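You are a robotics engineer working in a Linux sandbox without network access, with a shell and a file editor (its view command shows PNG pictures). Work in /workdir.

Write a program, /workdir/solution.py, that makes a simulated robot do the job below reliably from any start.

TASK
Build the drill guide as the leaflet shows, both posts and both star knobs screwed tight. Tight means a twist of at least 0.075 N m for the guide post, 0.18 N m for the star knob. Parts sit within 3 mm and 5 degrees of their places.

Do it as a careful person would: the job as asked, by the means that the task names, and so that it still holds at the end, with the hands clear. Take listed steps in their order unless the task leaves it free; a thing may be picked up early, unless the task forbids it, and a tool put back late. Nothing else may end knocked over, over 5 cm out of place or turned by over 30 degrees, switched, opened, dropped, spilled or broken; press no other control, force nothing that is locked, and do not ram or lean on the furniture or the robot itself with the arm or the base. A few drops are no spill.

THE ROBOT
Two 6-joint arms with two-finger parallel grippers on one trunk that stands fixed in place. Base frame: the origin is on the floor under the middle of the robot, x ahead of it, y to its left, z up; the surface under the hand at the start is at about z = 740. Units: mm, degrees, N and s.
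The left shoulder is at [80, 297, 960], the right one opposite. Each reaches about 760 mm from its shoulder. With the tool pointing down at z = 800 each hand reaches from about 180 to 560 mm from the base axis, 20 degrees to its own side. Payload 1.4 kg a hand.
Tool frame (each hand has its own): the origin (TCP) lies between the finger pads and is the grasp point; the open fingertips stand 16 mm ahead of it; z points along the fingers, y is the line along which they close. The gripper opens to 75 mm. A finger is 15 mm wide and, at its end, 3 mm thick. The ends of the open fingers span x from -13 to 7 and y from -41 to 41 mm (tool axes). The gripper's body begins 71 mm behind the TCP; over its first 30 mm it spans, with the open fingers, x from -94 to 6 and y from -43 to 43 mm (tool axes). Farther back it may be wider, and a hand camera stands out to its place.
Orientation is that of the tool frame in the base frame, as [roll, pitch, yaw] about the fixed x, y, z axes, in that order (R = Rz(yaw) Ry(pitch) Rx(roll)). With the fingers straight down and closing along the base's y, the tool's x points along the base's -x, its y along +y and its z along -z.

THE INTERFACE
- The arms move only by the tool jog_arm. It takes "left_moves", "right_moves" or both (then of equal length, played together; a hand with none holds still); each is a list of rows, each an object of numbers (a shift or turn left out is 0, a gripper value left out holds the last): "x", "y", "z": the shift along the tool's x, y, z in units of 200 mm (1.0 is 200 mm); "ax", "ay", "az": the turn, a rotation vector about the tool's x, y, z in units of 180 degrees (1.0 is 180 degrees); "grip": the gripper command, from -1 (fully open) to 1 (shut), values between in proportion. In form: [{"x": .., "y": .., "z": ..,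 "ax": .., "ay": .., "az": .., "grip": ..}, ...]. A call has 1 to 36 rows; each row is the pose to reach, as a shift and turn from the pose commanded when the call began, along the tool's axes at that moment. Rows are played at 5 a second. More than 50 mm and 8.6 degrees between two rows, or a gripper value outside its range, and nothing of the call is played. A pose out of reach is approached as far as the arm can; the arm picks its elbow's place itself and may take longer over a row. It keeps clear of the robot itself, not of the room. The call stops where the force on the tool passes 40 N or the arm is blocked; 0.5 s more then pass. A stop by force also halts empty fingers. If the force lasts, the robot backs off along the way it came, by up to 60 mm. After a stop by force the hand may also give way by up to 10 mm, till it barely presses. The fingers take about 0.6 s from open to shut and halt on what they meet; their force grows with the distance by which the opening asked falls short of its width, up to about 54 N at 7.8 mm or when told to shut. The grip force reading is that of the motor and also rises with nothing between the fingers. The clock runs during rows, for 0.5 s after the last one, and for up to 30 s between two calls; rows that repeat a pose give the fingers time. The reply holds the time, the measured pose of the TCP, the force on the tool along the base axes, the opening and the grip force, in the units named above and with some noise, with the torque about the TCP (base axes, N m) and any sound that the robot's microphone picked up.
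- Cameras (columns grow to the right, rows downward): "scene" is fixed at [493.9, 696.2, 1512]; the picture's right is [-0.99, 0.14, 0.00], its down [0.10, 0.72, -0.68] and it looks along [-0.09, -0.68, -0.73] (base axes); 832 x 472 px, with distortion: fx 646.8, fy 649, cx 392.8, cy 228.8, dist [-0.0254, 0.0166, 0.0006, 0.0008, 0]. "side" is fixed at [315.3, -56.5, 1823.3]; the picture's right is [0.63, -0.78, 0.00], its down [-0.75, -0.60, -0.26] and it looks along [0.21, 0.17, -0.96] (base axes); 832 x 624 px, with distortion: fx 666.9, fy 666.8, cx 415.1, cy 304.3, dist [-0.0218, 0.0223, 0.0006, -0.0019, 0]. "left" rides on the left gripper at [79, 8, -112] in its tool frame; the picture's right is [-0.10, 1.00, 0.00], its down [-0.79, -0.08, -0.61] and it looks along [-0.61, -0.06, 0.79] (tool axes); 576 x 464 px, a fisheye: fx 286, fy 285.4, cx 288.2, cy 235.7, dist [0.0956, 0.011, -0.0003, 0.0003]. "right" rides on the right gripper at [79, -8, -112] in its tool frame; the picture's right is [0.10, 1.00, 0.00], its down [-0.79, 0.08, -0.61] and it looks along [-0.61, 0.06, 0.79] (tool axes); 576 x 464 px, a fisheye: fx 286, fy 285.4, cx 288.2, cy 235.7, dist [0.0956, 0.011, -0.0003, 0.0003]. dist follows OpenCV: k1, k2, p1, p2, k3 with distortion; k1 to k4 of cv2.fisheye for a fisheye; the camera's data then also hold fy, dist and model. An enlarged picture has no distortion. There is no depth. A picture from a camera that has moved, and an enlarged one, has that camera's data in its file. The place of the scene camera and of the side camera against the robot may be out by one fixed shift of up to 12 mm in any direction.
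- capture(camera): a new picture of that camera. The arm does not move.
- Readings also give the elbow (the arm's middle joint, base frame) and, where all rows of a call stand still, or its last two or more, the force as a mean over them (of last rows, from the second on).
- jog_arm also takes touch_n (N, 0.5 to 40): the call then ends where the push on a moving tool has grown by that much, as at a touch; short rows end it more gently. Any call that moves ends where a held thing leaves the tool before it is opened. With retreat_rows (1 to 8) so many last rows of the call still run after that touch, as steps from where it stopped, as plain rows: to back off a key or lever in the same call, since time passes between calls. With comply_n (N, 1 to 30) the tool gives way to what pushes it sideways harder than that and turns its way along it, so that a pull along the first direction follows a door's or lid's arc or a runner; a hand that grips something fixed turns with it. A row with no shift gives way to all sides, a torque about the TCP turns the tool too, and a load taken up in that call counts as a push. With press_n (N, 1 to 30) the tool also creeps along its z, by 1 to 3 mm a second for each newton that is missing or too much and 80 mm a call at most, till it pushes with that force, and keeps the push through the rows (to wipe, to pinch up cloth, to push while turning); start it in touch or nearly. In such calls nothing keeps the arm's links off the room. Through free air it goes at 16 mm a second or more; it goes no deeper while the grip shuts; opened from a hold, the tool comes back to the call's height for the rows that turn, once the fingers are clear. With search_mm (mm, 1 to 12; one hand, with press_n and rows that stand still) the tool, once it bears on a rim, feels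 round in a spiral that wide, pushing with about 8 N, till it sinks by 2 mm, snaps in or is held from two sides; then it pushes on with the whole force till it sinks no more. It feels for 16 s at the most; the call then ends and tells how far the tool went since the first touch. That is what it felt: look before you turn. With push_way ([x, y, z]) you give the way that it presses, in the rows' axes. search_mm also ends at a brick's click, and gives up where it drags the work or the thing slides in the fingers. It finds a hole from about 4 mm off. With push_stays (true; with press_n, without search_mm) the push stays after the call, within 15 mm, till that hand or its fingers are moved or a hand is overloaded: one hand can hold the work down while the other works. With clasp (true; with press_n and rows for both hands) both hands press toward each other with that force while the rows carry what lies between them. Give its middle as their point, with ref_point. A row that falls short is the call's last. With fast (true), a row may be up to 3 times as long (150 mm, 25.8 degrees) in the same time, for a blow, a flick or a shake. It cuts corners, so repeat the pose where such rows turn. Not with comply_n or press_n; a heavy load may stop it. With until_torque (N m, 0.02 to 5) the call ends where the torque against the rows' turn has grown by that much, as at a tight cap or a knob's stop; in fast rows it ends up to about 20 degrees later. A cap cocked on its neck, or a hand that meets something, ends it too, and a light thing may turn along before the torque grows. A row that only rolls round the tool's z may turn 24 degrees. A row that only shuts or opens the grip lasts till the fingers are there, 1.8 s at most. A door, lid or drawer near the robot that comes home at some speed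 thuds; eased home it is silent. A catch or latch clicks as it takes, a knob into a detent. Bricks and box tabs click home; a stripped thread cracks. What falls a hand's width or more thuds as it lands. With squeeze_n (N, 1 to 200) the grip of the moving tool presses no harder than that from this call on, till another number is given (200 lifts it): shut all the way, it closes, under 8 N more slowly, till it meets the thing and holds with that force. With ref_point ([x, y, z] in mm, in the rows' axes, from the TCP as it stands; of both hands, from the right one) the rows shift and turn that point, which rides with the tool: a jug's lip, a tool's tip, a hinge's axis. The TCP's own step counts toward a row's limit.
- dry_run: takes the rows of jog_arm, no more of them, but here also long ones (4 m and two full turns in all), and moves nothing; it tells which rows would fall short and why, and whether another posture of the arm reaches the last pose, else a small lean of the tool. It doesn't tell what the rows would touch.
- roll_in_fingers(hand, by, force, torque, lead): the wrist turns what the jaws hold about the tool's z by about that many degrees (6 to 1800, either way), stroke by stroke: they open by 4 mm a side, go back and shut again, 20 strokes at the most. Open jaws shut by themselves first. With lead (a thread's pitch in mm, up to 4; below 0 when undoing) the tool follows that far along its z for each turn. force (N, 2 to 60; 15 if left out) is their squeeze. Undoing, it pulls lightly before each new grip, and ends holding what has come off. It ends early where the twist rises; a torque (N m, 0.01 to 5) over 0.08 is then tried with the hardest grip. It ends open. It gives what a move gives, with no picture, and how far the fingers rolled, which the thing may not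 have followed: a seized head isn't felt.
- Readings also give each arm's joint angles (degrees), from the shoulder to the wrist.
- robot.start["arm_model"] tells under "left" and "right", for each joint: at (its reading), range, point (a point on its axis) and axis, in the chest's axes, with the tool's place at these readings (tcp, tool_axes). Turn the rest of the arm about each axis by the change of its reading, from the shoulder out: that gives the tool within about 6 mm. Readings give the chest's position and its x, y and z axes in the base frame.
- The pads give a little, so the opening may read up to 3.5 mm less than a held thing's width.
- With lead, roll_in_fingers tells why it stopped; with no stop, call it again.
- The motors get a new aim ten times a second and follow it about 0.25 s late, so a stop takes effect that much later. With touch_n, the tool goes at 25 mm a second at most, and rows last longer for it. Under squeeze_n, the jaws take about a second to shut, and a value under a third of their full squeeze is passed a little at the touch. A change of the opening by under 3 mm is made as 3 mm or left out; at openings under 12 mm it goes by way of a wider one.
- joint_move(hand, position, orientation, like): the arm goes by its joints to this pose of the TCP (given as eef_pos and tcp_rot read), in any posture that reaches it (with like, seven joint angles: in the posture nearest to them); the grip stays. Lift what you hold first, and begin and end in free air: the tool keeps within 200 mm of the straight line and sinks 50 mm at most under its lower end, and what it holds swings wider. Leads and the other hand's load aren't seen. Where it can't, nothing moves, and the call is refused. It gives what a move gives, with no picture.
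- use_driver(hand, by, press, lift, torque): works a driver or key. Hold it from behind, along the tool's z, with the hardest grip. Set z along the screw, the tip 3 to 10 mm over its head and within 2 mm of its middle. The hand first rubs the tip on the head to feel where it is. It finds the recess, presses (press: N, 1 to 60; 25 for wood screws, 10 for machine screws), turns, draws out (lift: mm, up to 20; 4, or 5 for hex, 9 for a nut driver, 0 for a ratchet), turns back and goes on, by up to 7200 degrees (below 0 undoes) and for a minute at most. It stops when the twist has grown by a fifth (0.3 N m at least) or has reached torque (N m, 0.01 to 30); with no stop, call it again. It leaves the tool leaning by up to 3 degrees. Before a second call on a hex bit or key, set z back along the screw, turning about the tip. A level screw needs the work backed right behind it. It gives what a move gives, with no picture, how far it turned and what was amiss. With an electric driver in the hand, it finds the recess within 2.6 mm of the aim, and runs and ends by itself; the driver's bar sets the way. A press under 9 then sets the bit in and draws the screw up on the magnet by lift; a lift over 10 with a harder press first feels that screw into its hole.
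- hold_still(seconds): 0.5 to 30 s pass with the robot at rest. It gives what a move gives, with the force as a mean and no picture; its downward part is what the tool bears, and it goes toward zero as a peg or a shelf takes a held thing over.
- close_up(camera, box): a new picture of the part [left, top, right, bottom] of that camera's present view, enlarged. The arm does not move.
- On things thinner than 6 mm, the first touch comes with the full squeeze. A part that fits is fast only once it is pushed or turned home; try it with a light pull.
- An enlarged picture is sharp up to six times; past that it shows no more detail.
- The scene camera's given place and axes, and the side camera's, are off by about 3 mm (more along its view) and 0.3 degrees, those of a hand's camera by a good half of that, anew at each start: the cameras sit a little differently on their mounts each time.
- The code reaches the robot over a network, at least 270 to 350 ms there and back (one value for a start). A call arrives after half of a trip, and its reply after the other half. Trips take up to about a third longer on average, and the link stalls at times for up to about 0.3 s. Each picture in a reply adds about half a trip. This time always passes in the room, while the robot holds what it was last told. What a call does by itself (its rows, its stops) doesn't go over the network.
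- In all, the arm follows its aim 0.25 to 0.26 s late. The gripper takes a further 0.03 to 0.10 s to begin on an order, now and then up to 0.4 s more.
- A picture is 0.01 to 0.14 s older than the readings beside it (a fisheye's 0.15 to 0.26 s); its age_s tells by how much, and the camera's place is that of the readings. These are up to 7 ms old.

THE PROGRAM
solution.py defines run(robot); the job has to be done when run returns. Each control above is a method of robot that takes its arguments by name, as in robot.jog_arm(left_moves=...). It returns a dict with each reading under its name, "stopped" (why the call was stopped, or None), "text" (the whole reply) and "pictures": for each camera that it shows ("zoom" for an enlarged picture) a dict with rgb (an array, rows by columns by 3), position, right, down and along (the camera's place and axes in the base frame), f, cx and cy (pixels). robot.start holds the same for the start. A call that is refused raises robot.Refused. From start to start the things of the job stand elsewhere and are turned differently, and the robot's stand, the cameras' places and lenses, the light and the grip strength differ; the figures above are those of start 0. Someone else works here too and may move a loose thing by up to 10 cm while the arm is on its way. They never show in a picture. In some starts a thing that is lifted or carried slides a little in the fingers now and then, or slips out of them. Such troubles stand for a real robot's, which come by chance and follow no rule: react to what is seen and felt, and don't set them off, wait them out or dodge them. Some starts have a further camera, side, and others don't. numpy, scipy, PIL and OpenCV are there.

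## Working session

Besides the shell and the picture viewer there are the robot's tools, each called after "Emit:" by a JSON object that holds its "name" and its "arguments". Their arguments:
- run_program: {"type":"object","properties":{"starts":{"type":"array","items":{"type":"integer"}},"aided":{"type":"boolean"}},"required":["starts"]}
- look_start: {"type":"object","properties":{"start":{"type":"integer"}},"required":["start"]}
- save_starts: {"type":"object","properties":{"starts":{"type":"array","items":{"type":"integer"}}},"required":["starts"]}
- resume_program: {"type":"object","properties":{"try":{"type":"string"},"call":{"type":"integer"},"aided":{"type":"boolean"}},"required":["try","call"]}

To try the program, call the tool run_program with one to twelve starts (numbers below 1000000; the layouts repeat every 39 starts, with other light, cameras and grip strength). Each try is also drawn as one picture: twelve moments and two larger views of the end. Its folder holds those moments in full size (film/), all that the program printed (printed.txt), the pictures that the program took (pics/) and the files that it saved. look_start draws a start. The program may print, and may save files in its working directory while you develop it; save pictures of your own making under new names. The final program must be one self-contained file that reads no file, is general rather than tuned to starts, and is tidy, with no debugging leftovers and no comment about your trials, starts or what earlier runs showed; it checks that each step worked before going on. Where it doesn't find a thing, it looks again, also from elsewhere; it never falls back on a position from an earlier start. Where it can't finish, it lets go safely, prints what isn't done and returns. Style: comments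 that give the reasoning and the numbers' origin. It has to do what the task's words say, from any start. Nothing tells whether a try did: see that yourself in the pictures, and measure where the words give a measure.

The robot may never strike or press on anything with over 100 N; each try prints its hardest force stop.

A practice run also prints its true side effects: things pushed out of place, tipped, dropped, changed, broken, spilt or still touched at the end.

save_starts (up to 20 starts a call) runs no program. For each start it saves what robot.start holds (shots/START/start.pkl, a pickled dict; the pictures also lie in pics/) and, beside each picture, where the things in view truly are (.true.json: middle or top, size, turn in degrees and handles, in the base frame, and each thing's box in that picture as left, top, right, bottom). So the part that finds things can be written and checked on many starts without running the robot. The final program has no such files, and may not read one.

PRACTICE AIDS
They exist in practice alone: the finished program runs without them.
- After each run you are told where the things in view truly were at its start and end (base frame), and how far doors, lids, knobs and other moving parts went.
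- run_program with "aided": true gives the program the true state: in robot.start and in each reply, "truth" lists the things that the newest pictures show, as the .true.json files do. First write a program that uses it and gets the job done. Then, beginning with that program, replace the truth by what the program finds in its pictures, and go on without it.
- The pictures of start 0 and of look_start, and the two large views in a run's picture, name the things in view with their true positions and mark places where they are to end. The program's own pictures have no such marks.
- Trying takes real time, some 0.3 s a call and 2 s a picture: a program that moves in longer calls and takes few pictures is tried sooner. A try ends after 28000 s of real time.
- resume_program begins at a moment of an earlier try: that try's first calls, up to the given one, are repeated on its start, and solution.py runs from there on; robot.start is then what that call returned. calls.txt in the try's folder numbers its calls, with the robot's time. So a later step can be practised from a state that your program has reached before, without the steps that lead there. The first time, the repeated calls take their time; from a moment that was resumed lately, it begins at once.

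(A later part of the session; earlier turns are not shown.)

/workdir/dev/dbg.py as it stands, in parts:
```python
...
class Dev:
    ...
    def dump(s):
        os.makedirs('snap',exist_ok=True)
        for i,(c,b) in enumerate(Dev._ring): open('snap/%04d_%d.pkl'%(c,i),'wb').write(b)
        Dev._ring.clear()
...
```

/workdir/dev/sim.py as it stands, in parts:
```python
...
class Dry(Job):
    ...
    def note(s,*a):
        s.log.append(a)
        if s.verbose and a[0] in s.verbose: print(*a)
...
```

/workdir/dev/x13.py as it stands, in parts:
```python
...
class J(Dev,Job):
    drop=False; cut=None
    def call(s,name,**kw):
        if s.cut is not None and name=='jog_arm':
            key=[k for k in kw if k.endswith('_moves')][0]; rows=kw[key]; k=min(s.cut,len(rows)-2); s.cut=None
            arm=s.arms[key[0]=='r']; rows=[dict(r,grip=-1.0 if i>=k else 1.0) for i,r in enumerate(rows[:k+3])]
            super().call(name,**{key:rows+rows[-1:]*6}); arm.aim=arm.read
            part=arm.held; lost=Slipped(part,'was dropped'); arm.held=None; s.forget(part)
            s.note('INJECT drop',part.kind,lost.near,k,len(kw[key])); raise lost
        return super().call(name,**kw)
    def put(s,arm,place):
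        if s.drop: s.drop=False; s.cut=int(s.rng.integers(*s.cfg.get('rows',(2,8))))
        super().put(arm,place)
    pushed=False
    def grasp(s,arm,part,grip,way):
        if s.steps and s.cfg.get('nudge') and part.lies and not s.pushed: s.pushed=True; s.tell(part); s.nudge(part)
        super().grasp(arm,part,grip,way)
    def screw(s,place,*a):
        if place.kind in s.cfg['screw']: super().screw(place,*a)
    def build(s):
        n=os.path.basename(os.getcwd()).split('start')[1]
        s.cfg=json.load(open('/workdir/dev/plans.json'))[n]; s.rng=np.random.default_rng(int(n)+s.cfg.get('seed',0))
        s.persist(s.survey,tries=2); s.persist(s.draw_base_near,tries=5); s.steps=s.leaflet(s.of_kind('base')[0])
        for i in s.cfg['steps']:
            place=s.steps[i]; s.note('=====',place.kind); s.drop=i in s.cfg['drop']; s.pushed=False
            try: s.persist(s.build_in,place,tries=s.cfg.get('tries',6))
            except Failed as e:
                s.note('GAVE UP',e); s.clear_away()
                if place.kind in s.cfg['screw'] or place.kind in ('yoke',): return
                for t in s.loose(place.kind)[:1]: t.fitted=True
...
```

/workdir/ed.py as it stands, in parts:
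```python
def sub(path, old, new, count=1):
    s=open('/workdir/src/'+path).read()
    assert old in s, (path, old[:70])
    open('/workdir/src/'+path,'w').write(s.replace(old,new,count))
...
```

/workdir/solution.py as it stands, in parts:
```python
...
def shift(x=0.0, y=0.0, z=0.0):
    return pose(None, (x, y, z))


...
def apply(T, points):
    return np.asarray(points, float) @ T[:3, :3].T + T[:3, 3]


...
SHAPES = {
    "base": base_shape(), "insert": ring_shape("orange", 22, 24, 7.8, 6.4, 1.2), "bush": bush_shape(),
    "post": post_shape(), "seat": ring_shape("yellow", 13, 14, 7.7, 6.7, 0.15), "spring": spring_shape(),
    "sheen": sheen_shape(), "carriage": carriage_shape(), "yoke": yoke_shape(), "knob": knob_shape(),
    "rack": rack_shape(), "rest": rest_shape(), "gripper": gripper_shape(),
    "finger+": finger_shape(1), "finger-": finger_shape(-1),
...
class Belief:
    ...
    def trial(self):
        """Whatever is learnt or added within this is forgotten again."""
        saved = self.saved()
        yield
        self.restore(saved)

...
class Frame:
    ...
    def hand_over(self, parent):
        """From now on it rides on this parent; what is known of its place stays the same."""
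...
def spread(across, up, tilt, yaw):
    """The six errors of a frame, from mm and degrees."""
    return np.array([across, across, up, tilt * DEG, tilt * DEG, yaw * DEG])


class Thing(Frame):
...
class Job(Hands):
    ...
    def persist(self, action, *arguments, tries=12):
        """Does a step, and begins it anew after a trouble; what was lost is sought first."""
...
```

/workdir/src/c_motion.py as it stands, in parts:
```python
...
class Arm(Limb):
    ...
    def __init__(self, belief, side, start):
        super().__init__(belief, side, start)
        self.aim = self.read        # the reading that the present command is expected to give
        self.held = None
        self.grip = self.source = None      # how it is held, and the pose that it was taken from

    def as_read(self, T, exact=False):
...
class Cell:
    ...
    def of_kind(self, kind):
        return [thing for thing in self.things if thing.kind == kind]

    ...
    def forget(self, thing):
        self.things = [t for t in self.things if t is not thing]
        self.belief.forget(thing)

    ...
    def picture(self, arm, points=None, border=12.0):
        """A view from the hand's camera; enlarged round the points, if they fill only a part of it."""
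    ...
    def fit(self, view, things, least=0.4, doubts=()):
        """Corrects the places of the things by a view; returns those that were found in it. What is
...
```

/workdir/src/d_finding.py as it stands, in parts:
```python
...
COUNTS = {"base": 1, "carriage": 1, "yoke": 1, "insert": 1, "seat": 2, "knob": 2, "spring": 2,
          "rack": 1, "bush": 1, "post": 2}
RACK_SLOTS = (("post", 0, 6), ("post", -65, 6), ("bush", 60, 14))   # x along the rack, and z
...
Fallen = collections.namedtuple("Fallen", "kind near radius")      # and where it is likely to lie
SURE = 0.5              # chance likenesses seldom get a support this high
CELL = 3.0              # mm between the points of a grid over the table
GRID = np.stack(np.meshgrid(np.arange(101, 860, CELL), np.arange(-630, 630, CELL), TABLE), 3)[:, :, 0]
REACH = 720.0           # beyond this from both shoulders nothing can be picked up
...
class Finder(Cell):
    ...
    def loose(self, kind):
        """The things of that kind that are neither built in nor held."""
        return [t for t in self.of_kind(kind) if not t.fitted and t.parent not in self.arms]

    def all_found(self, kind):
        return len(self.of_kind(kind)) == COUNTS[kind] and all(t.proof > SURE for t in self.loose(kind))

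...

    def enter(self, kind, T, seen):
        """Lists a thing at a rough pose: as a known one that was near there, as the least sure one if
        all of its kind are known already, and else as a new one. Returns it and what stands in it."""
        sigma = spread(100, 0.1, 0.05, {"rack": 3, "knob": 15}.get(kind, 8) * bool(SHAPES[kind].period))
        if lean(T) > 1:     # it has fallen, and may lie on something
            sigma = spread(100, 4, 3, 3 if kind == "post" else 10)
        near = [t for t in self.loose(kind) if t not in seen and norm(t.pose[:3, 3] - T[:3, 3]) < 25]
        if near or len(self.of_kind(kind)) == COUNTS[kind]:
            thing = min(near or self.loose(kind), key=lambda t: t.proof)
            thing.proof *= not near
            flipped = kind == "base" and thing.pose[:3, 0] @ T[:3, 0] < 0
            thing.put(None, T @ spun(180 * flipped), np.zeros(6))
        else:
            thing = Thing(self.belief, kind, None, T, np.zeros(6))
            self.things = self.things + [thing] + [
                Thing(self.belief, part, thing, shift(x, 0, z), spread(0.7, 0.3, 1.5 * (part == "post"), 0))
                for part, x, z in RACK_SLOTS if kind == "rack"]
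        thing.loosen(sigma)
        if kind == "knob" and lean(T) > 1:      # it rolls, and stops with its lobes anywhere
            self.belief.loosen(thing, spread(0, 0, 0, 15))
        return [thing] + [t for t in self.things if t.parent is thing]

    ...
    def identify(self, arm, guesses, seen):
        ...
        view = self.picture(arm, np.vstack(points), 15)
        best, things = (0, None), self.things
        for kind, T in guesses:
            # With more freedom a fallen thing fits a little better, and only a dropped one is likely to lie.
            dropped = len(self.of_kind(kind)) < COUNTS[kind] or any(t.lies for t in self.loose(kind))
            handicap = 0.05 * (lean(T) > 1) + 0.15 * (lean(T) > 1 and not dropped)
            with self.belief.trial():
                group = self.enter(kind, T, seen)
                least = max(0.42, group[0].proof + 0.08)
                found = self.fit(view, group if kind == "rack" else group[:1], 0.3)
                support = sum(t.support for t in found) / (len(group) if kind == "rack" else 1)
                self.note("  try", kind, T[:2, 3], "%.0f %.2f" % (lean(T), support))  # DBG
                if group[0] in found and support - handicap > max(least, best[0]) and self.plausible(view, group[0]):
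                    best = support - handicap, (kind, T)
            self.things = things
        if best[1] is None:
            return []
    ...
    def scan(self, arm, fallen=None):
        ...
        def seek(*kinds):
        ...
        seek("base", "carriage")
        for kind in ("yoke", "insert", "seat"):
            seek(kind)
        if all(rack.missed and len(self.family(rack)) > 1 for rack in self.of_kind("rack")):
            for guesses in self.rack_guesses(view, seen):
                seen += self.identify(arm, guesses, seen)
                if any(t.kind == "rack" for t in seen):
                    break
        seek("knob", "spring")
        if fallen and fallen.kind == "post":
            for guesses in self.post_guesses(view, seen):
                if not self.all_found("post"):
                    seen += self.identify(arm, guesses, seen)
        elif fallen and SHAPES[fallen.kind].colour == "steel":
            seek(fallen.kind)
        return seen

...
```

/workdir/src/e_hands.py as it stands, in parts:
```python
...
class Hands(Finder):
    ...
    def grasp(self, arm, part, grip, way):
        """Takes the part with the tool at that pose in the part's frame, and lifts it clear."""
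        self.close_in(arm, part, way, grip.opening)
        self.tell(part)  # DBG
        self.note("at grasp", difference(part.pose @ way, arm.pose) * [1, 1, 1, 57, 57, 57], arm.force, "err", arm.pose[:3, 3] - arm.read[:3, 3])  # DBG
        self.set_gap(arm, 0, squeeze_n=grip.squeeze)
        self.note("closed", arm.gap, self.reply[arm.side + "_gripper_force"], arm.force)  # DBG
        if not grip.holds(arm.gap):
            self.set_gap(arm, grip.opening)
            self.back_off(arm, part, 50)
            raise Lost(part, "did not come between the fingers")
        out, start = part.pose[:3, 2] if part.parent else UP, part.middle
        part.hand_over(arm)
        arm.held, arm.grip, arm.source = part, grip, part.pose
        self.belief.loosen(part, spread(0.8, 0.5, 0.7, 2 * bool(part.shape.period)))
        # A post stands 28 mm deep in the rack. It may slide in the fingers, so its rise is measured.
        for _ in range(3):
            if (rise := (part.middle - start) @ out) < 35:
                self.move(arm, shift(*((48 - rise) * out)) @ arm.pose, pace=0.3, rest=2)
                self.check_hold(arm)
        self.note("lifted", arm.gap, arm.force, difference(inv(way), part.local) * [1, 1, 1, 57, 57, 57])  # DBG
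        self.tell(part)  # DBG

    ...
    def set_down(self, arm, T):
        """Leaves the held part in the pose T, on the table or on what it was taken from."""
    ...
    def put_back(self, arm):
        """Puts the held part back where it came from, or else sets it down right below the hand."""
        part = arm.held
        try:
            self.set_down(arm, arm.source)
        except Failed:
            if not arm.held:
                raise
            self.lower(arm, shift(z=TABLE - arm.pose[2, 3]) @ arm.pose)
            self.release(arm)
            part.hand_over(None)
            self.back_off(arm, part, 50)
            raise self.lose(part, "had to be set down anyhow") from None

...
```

View /workdir/pics/m.png

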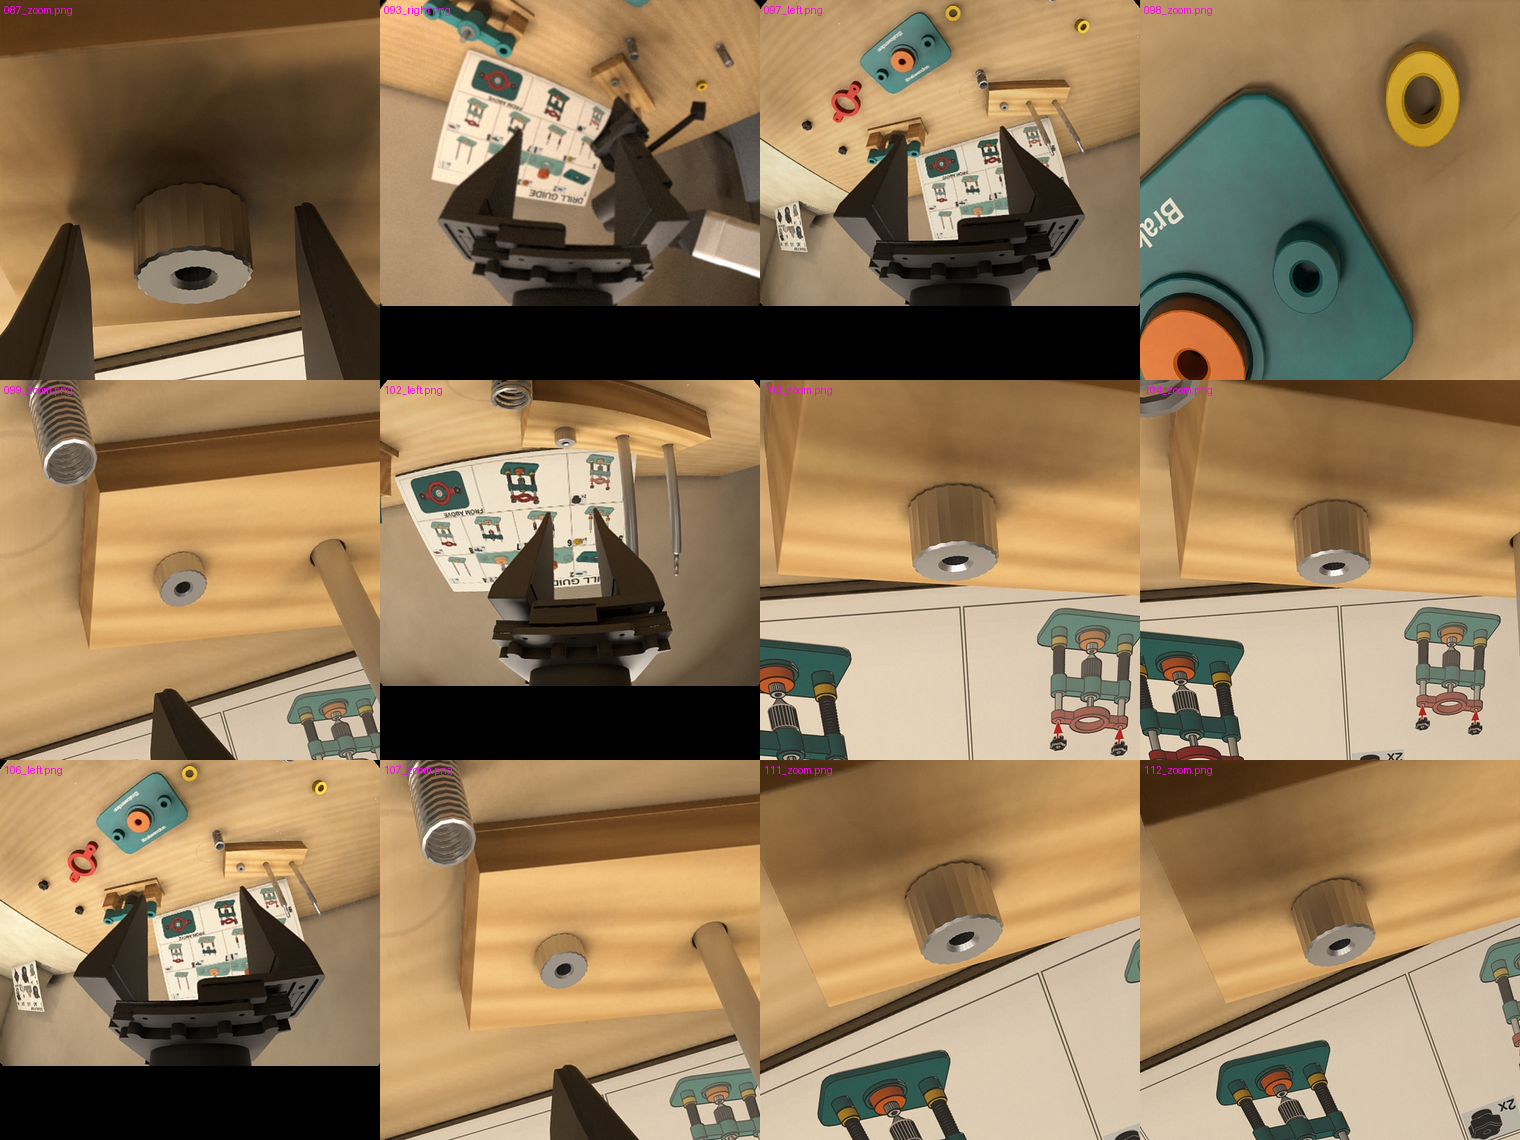

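```bash
cd /workdir; for f in $(grep -l "slipped" runs/*/log.txt); do grep -vE "  fit|TEXT" $f | grep -B3 -m1 "FAILED.*slipped" | sed -E 's/ +/ /g' | cut -c1-60 | tr '\n' '|'; echo " <${f:5:12}"; done
```

```text
 62 68 STOP jog_arm stopped in row 6 (left hand): the held t| 62 68 FAILED insert the left hand was stopped on its way: s| 62 68 travel left 1 1 [451.56 -34.08 807.62] [24.4 20.09]| 63 69 FAILED insert the insert slipped out of the fingers| <026_start2/l
111 148 bush believed [672.29 108. 811.5 ] foot 795.5 lean 0|111 148 travel left 1 10 [351.76 28.44 827.63] 18|112 151 STOP jog_arm stopped in row 6 (left hand): the held |112 151 FAILED the bush slipped out of the fingers| <029_start4/l
456 816 carriage believed [ 573.95 -260.11 843.17] foot 791.|456 816 travel right 2 14 [ 356.02 -3.83 1012.77] 18|457 820 STOP jog_arm stopped in row 11 (right hand): the hel|457 820 FAILED the carriage slipped out of the fingers| <030_start10/
114 164 post believed [623.08 236.02 879.21] foot 788.8 lean|114 164 travel left 2 15 [356.09 -94.48 911.32] 18|115 168 STOP jog_arm stopped in row 8 (left hand): the held |115 168 FAILED the post slipped out of the fingers| <030_start13/
 52 62 base believed [490.54 38.26 781.97] foot 769.0 lean 3| 52 62 travel left 1 6 [358.59 21.3 799.57] 18| 53 64 STOP jog_arm stopped in row 5 (left hand): the held t| 53 64 FAILED the base slipped out of the fingers| <030_start4/l
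294 451 post believed [353.34 117.69 780.74] foot 783.5 lean|294 451 travel left 2 15 [323.64 391.72 792.02] 18|295 454 STOP jog_arm stopped in row 4 (left hand): the held |295 454 FAILED the post slipped out of the fingers| <031_start22/
 41 46 base believed [441.72 -20.81 791.25] foot 778.3 lean | 41 46 travel right 1 3 [358.19 -20.85 800.04] 18| 42 49 STOP jog_arm stopped in row 4 (right hand): the held | 42 49 FAILED the base slipped out of the fingers| <031_start31/
 44 53 base believed [440.59 23.55 795.17] foot 782.2 lean 0| 44 53 travel left 1 4 [358.78 20.91 800.02] 18| 45 57 STOP jog_arm stopped in row 5 (left hand): the held t| 45 57 FAILED the base slipped out of the fingers| <032_start35/
307 494 at grasp [ 0.63 0.7 0.08 0.42 -0.23 0.13] [-0.7 0.3 |308 496 closed 10.9 59.9 [-0.22 -0.01 0.21]|309 498 STOP jog_arm stopped in row 5 (right hand): the held|309 498 FAILED the post slipped out of the fingers| <033_start43/
197 309 post believed [564.81 220.5 790.97] foot 791.3 lean |197 309 travel left 2 12 [286.05 305.56 789.88] 18|198 312 STOP jog_arm stopped in row 4 (left hand): the held |198 312 FAILED the post slipped out of the fingers| <034_start43/
328 669 seat believed [281.53 408.45 801.8 ] foot 801.8 lean|328 669 travel left 2 13 [353.97 119.84 967.97] 18|329 676 STOP jog_arm stopped in row 23 (left hand): the held|329 676 FAILED the seat slipped out of the fingers| <036_start63/
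440 910 at grasp [-0.29 0.01 0.5 -0.15 -0.07 0.11] [-0.9 0.5|441 913 closed 71.1 34.6 [-0.52 0.35 1.17]|442 915 STOP jog_arm stopped in row 6 (right hand): the held|442 915 FAILED the yoke slipped out of the fingers| <036_start64/
 41 50 at grasp [-0.19 0.46 0.38 0.14 -0.12 -0.16] [2. 0.6 1| 42 53 closed 56.3 59.5 [-1.35 -1.44 1.47]| 43 55 STOP jog_arm stopped in row 6 (right hand): the held | 43 55 FAILED the base slipped out of the fingers| <036_start65/
159 290 at grasp [ 0.64 0.19 -0.7 0.05 -0.21 -0.12] [-0.3 -0|160 293 closed 17.7 33.5 [-1.64 -1.64 0.66]|161 295 STOP jog_arm stopped in row 6 (right hand): the held|161 295 FAILED the bush slipped out of the fingers| <037_start66/
540 1063 spring believed [309.14 268.85 815.52] foot 788.0 l|540 1063 travel left 2 13 [360.04 -54.27 998.37] 18|541 1067 STOP jog_arm stopped in row 10 (left hand): the hel|541 1067 FAILED the spring slipped out of the fingers| <037_start71/
 38 42 base believed [440.28 22.91 795.02] foot 782.0 lean 0| 38 42 travel left 1 4 [358.85 20.8 799.7 ] 18| 39 45 STOP jog_arm stopped in row 5 (left hand): the held t| 39 45 FAILED the base slipped out of the fingers| <037_start74/
543 1066 spring believed [360.06 278.86 794.1 ] foot 793.6 l|543 1066 travel left 2 13 [351.65 68.29 994.04] 18|544 1069 STOP jog_arm stopped in row 5 (left hand): the held|544 1069 FAILED the spring slipped out of the fingers| <038_start83/
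 38 51 base believed [425.13 -9.07 791.77] foot 778.8 lean 0| 38 51 travel right 1 3 [357.6 -1.46 800.11] 18| 39 57 STOP jog_arm stopped in row 4 (right hand): the held | 39 57 FAILED the base slipped out of the fingers| <039_start88/
121 216 at grasp [-1.14 -0.64 0.22 -0.1 -0.11 0.14] [ 0.3 -0|122 218 closed 17.3 33.4 [-1.56 1.25 0.3 ]|123 220 STOP jog_arm stopped in row 5 (left hand): the held |123 220 FAILED the bush slipped out of the fingers| <039_start90/
```

```bash
cd /workdir; for k in bush post; do cat runs/03[4689]_start*/log.txt | awk -v k=$k '$1<28 && $3=="fit" && $5==k && $9>25 {print $7}' | sort -n | awk '{a[NR]=$1} END{print NR, a[int(NR*.02)+1], a[int(NR*.1)], a[int(NR*.25)], a[int(NR*.5)], a[int(NR*.9)]}'; done
cat > /tmp/e.py <<'EOF'
from ed import sub
sub('d_finding.py','''            self.things = self.things + [thing] + [
                Thing(self.belief, part, thing, shift(x, 0, z), spread(0.7, 0.3, 1.5 * (part == "post"), 0))
                for part, x, z in RACK_SLOTS if kind == "rack"]
''','''            self.things = self.things + [thing]
            for slot in RACK_SLOTS * (kind == "rack"):
                self.stand_in(thing, *slot)
''')
sub('d_finding.py','''    def enter(self, kind, T, seen):
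''','''    def stand_in(self, rack, kind, x, z):
        """Lists a part as standing in that hole of the rack."""
        part = Thing(self.belief, kind, rack, shift(x, 0, z), spread(0.7, 0.3, 1.5 * (kind == "post"), 0))
        self.things = self.things + [part]
        return part

    def check_holes(self, arm, kind):
        """A part that slips as it is drawn out of the rack may drop back into its hole. Returns those that did."""
        found = []
        for rack, (belongs, x, z) in itertools.product(self.of_kind("rack"), RACK_SLOTS):
            taken = any(t.parent is rack and abs(t.local[0, 3] - x) < 10 for t in self.things)
            if belongs != kind or taken or self.all_found(kind):
                continue
            things, view = self.things, self.picture(arm, apply(rack.pose @ shift(x, 0, z), SHAPES[kind].skin), 20)
            with self.belief.trial():
                part = self.stand_in(rack, kind, x, z)
                there = self.fit(view, [part], doubts=(2,)) and part.support > SURE
            self.things = things
            self.note("HOLE", kind, x, bool(there), part.support)  # DBG
            if there:
                if len(self.of_kind(kind)) == COUNTS[kind]:
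                    self.forget(min(self.loose(kind), key=lambda t: t.proof))
                found += self.fit(view, [self.stand_in(rack, kind, x, z)], doubts=(2,))
        return found

    def enter(self, kind, T, seen):
''')
sub('d_finding.py','''        seek("knob", "spring")
''','''        if fallen:
            seen += self.check_holes(arm, fallen.kind)
        seek("knob", "spring")
''')
sub('c_motion.py','''        self.grip = self.source = None      # how it is held, and the pose that it was taken from
''','''        self.grip = None                    # how it is held
        self.source = self.holder = None    # the pose that it was taken from, and what it stood in
''')
sub('e_hands.py','''        part.hand_over(arm)
        arm.held, arm.grip, arm.source = part, grip, part.pose
''','''        arm.held, arm.grip, arm.source, arm.holder = part, grip, part.pose, part.parent
        part.hand_over(arm)
''')
sub('e_hands.py','''            self.set_down(arm, arm.source)
''','''            self.set_down(arm, arm.source)
            part.hand_over(arm.holder)
''')
EOF
PYTHONPATH=. python3 /tmp/e.py && ./build.sh
python3 - <<'EOF'
s=open('dev/x13.py').read()
s=s.replace("""        if s.cut is not None and name=='jog_arm':
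""","""        if s.lifts and name=='jog_arm' and any(a.held for a in s.arms): s.cut=s.lifts.pop(0); s.lifts_rest,s.lifts=s.lifts,[]
        if s.cut is not None and name=='jog_arm':
""").replace("    drop=False; cut=None\n","    drop=False; cut=None; lifts=[]; lifts_rest=[]\n")
s=s.replace("""        super().grasp(arm,part,grip,way)
""","""        s.lifts,s.lifts_rest=s.lifts or s.lifts_rest,[]
        super().grasp(arm,part,grip,way)
""")
s=s.replace("""s.drop=i in s.cfg['drop'];""","""s.drop=i in s.cfg['drop']; s.lifts=[]; s.lifts_rest=list(s.cfg.get('lift',{}).get(str(i),[]));""")
s=s.replace("""            try: s.persist(s.build_in,place,tries=s.cfg.get('tries',6))
""","""            try: s.persist(s.build_in,place,tries=s.cfg.get('tries',6)+len(s.lifts_rest))
""")
open('dev/x13.py','w').write(s)
import json
plans={}
for n in range(110,120):
    lift={"0":[4],"1":[1+n%2,4],"2":[1+n%2,4],"3":[2-n%2,3],str(4+n%2):[4],str(6+n%2):[4],"8":[3+n%2],"9":[4],str(10+n%2):[4]}
    plans[str(n)]={"steps":list(range(12)),"drop":[],"screw":["post"],"tries":8,"lift":lift}
json.dump(plans,open('dev/plans.json','w'))
EOF
cat dev/x13.py | head -24; cp stub.py solution.py; python3 -c "import solution"; cd dev; timeout 500 python3 sim.py 3 2>&1 | tail -5
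```

```text
17 0.03 0.03 0.20 0.49 0.55
514 0.05 0.10 0.60 0.67 0.74
"""Chosen steps of the job; practises recovery by opening the hand on the way."""
from dbg import *
import traceback,resource,json
class J(Dev,Job):
    drop=False; cut=None; lifts=[]; lifts_rest=[]
    def call(s,name,**kw):
        if s.lifts and name=='jog_arm' and any(a.held for a in s.arms): s.cut=s.lifts.pop(0); s.lifts_rest,s.lifts=s.lifts,[]
        if s.cut is not None and name=='jog_arm':
            key=[k for k in kw if k.endswith('_moves')][0]; rows=kw[key]; k=min(s.cut,len(rows)-2); s.cut=None
            arm=s.arms[key[0]=='r']; rows=[dict(r,grip=-1.0 if i>=k else 1.0) for i,r in enumerate(rows[:k+3])]
            super().call(name,**{key:rows+rows[-1:]*6}); arm.aim=arm.read
            part=arm.held; lost=Slipped(part,'was dropped'); arm.held=None; s.forget(part)
            s.note('INJECT drop',part.kind,lost.near,k,len(kw[key])); raise lost
        return super().call(name,**kw)
    def put(s,arm,place):
        if s.drop: s.drop=False; s.cut=int(s.rng.integers(*s.cfg.get('rows',(2,8))))
        super().put(arm,place)
    pushed=False
    def grasp(s,arm,part,grip,way):
        if s.steps and s.cfg.get('nudge') and part.lies and not s.pushed: s.pushed=True; s.tell(part); s.nudge(part)
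        s.lifts,s.lifts_rest=s.lifts or s.lifts_rest,[]
        super().grasp(arm,part,grip,way)
    def screw(s,place,*a):
        if place.kind in s.cfg['screw']: super().screw(place,*a)
3 ok 28s 360,0,90 Rl-1/10 |in l-1/10 v3 |bu l-5/20 v3 |po l-3/28 v3 sl10/160 v1 |po l-3/28 v2 sr10/160 v-1 |se l-0/28 v4 |se l-1/28 v3 |sp l-1/20 v4 |sp l-2/28 v4 |ca r-5/36 v4 |yo r-2/10 v4 |kn r-2/20 v4 sl10/140 v3 |kn r-1/10 v4 sr10/140 v-3
```

```bash
cd /workdir; cat > /tmp/e.py <<'EOF'
from ed import sub
sub('d_finding.py','''SURE = 0.5              # chance likenesses seldom get a support this high
''','''SURE = 0.5              # chance likenesses seldom get a support this high
FAIR = 0.42             # enough to list a thing until a better match for it turns up
''')
sub('d_finding.py','least = max(0.42, group[0].proof + 0.08)','least = max(FAIR, group[0].proof + 0.08)')
sub('d_finding.py','''                there = self.fit(view, [part], doubts=(2,)) and part.support > SURE
''','''                there = self.fit(view, [part], FAIR, (2,))
''')
sub('d_finding.py','''self.fit(view, [self.stand_in(rack, kind, x, z)], doubts=(2,))''','''self.fit(view, [self.stand_in(rack, kind, x, z)], FAIR, (2,))''')
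EOF
PYTHONPATH=. python3 /tmp/e.py && ./build.sh
```

```text
(no output)
```

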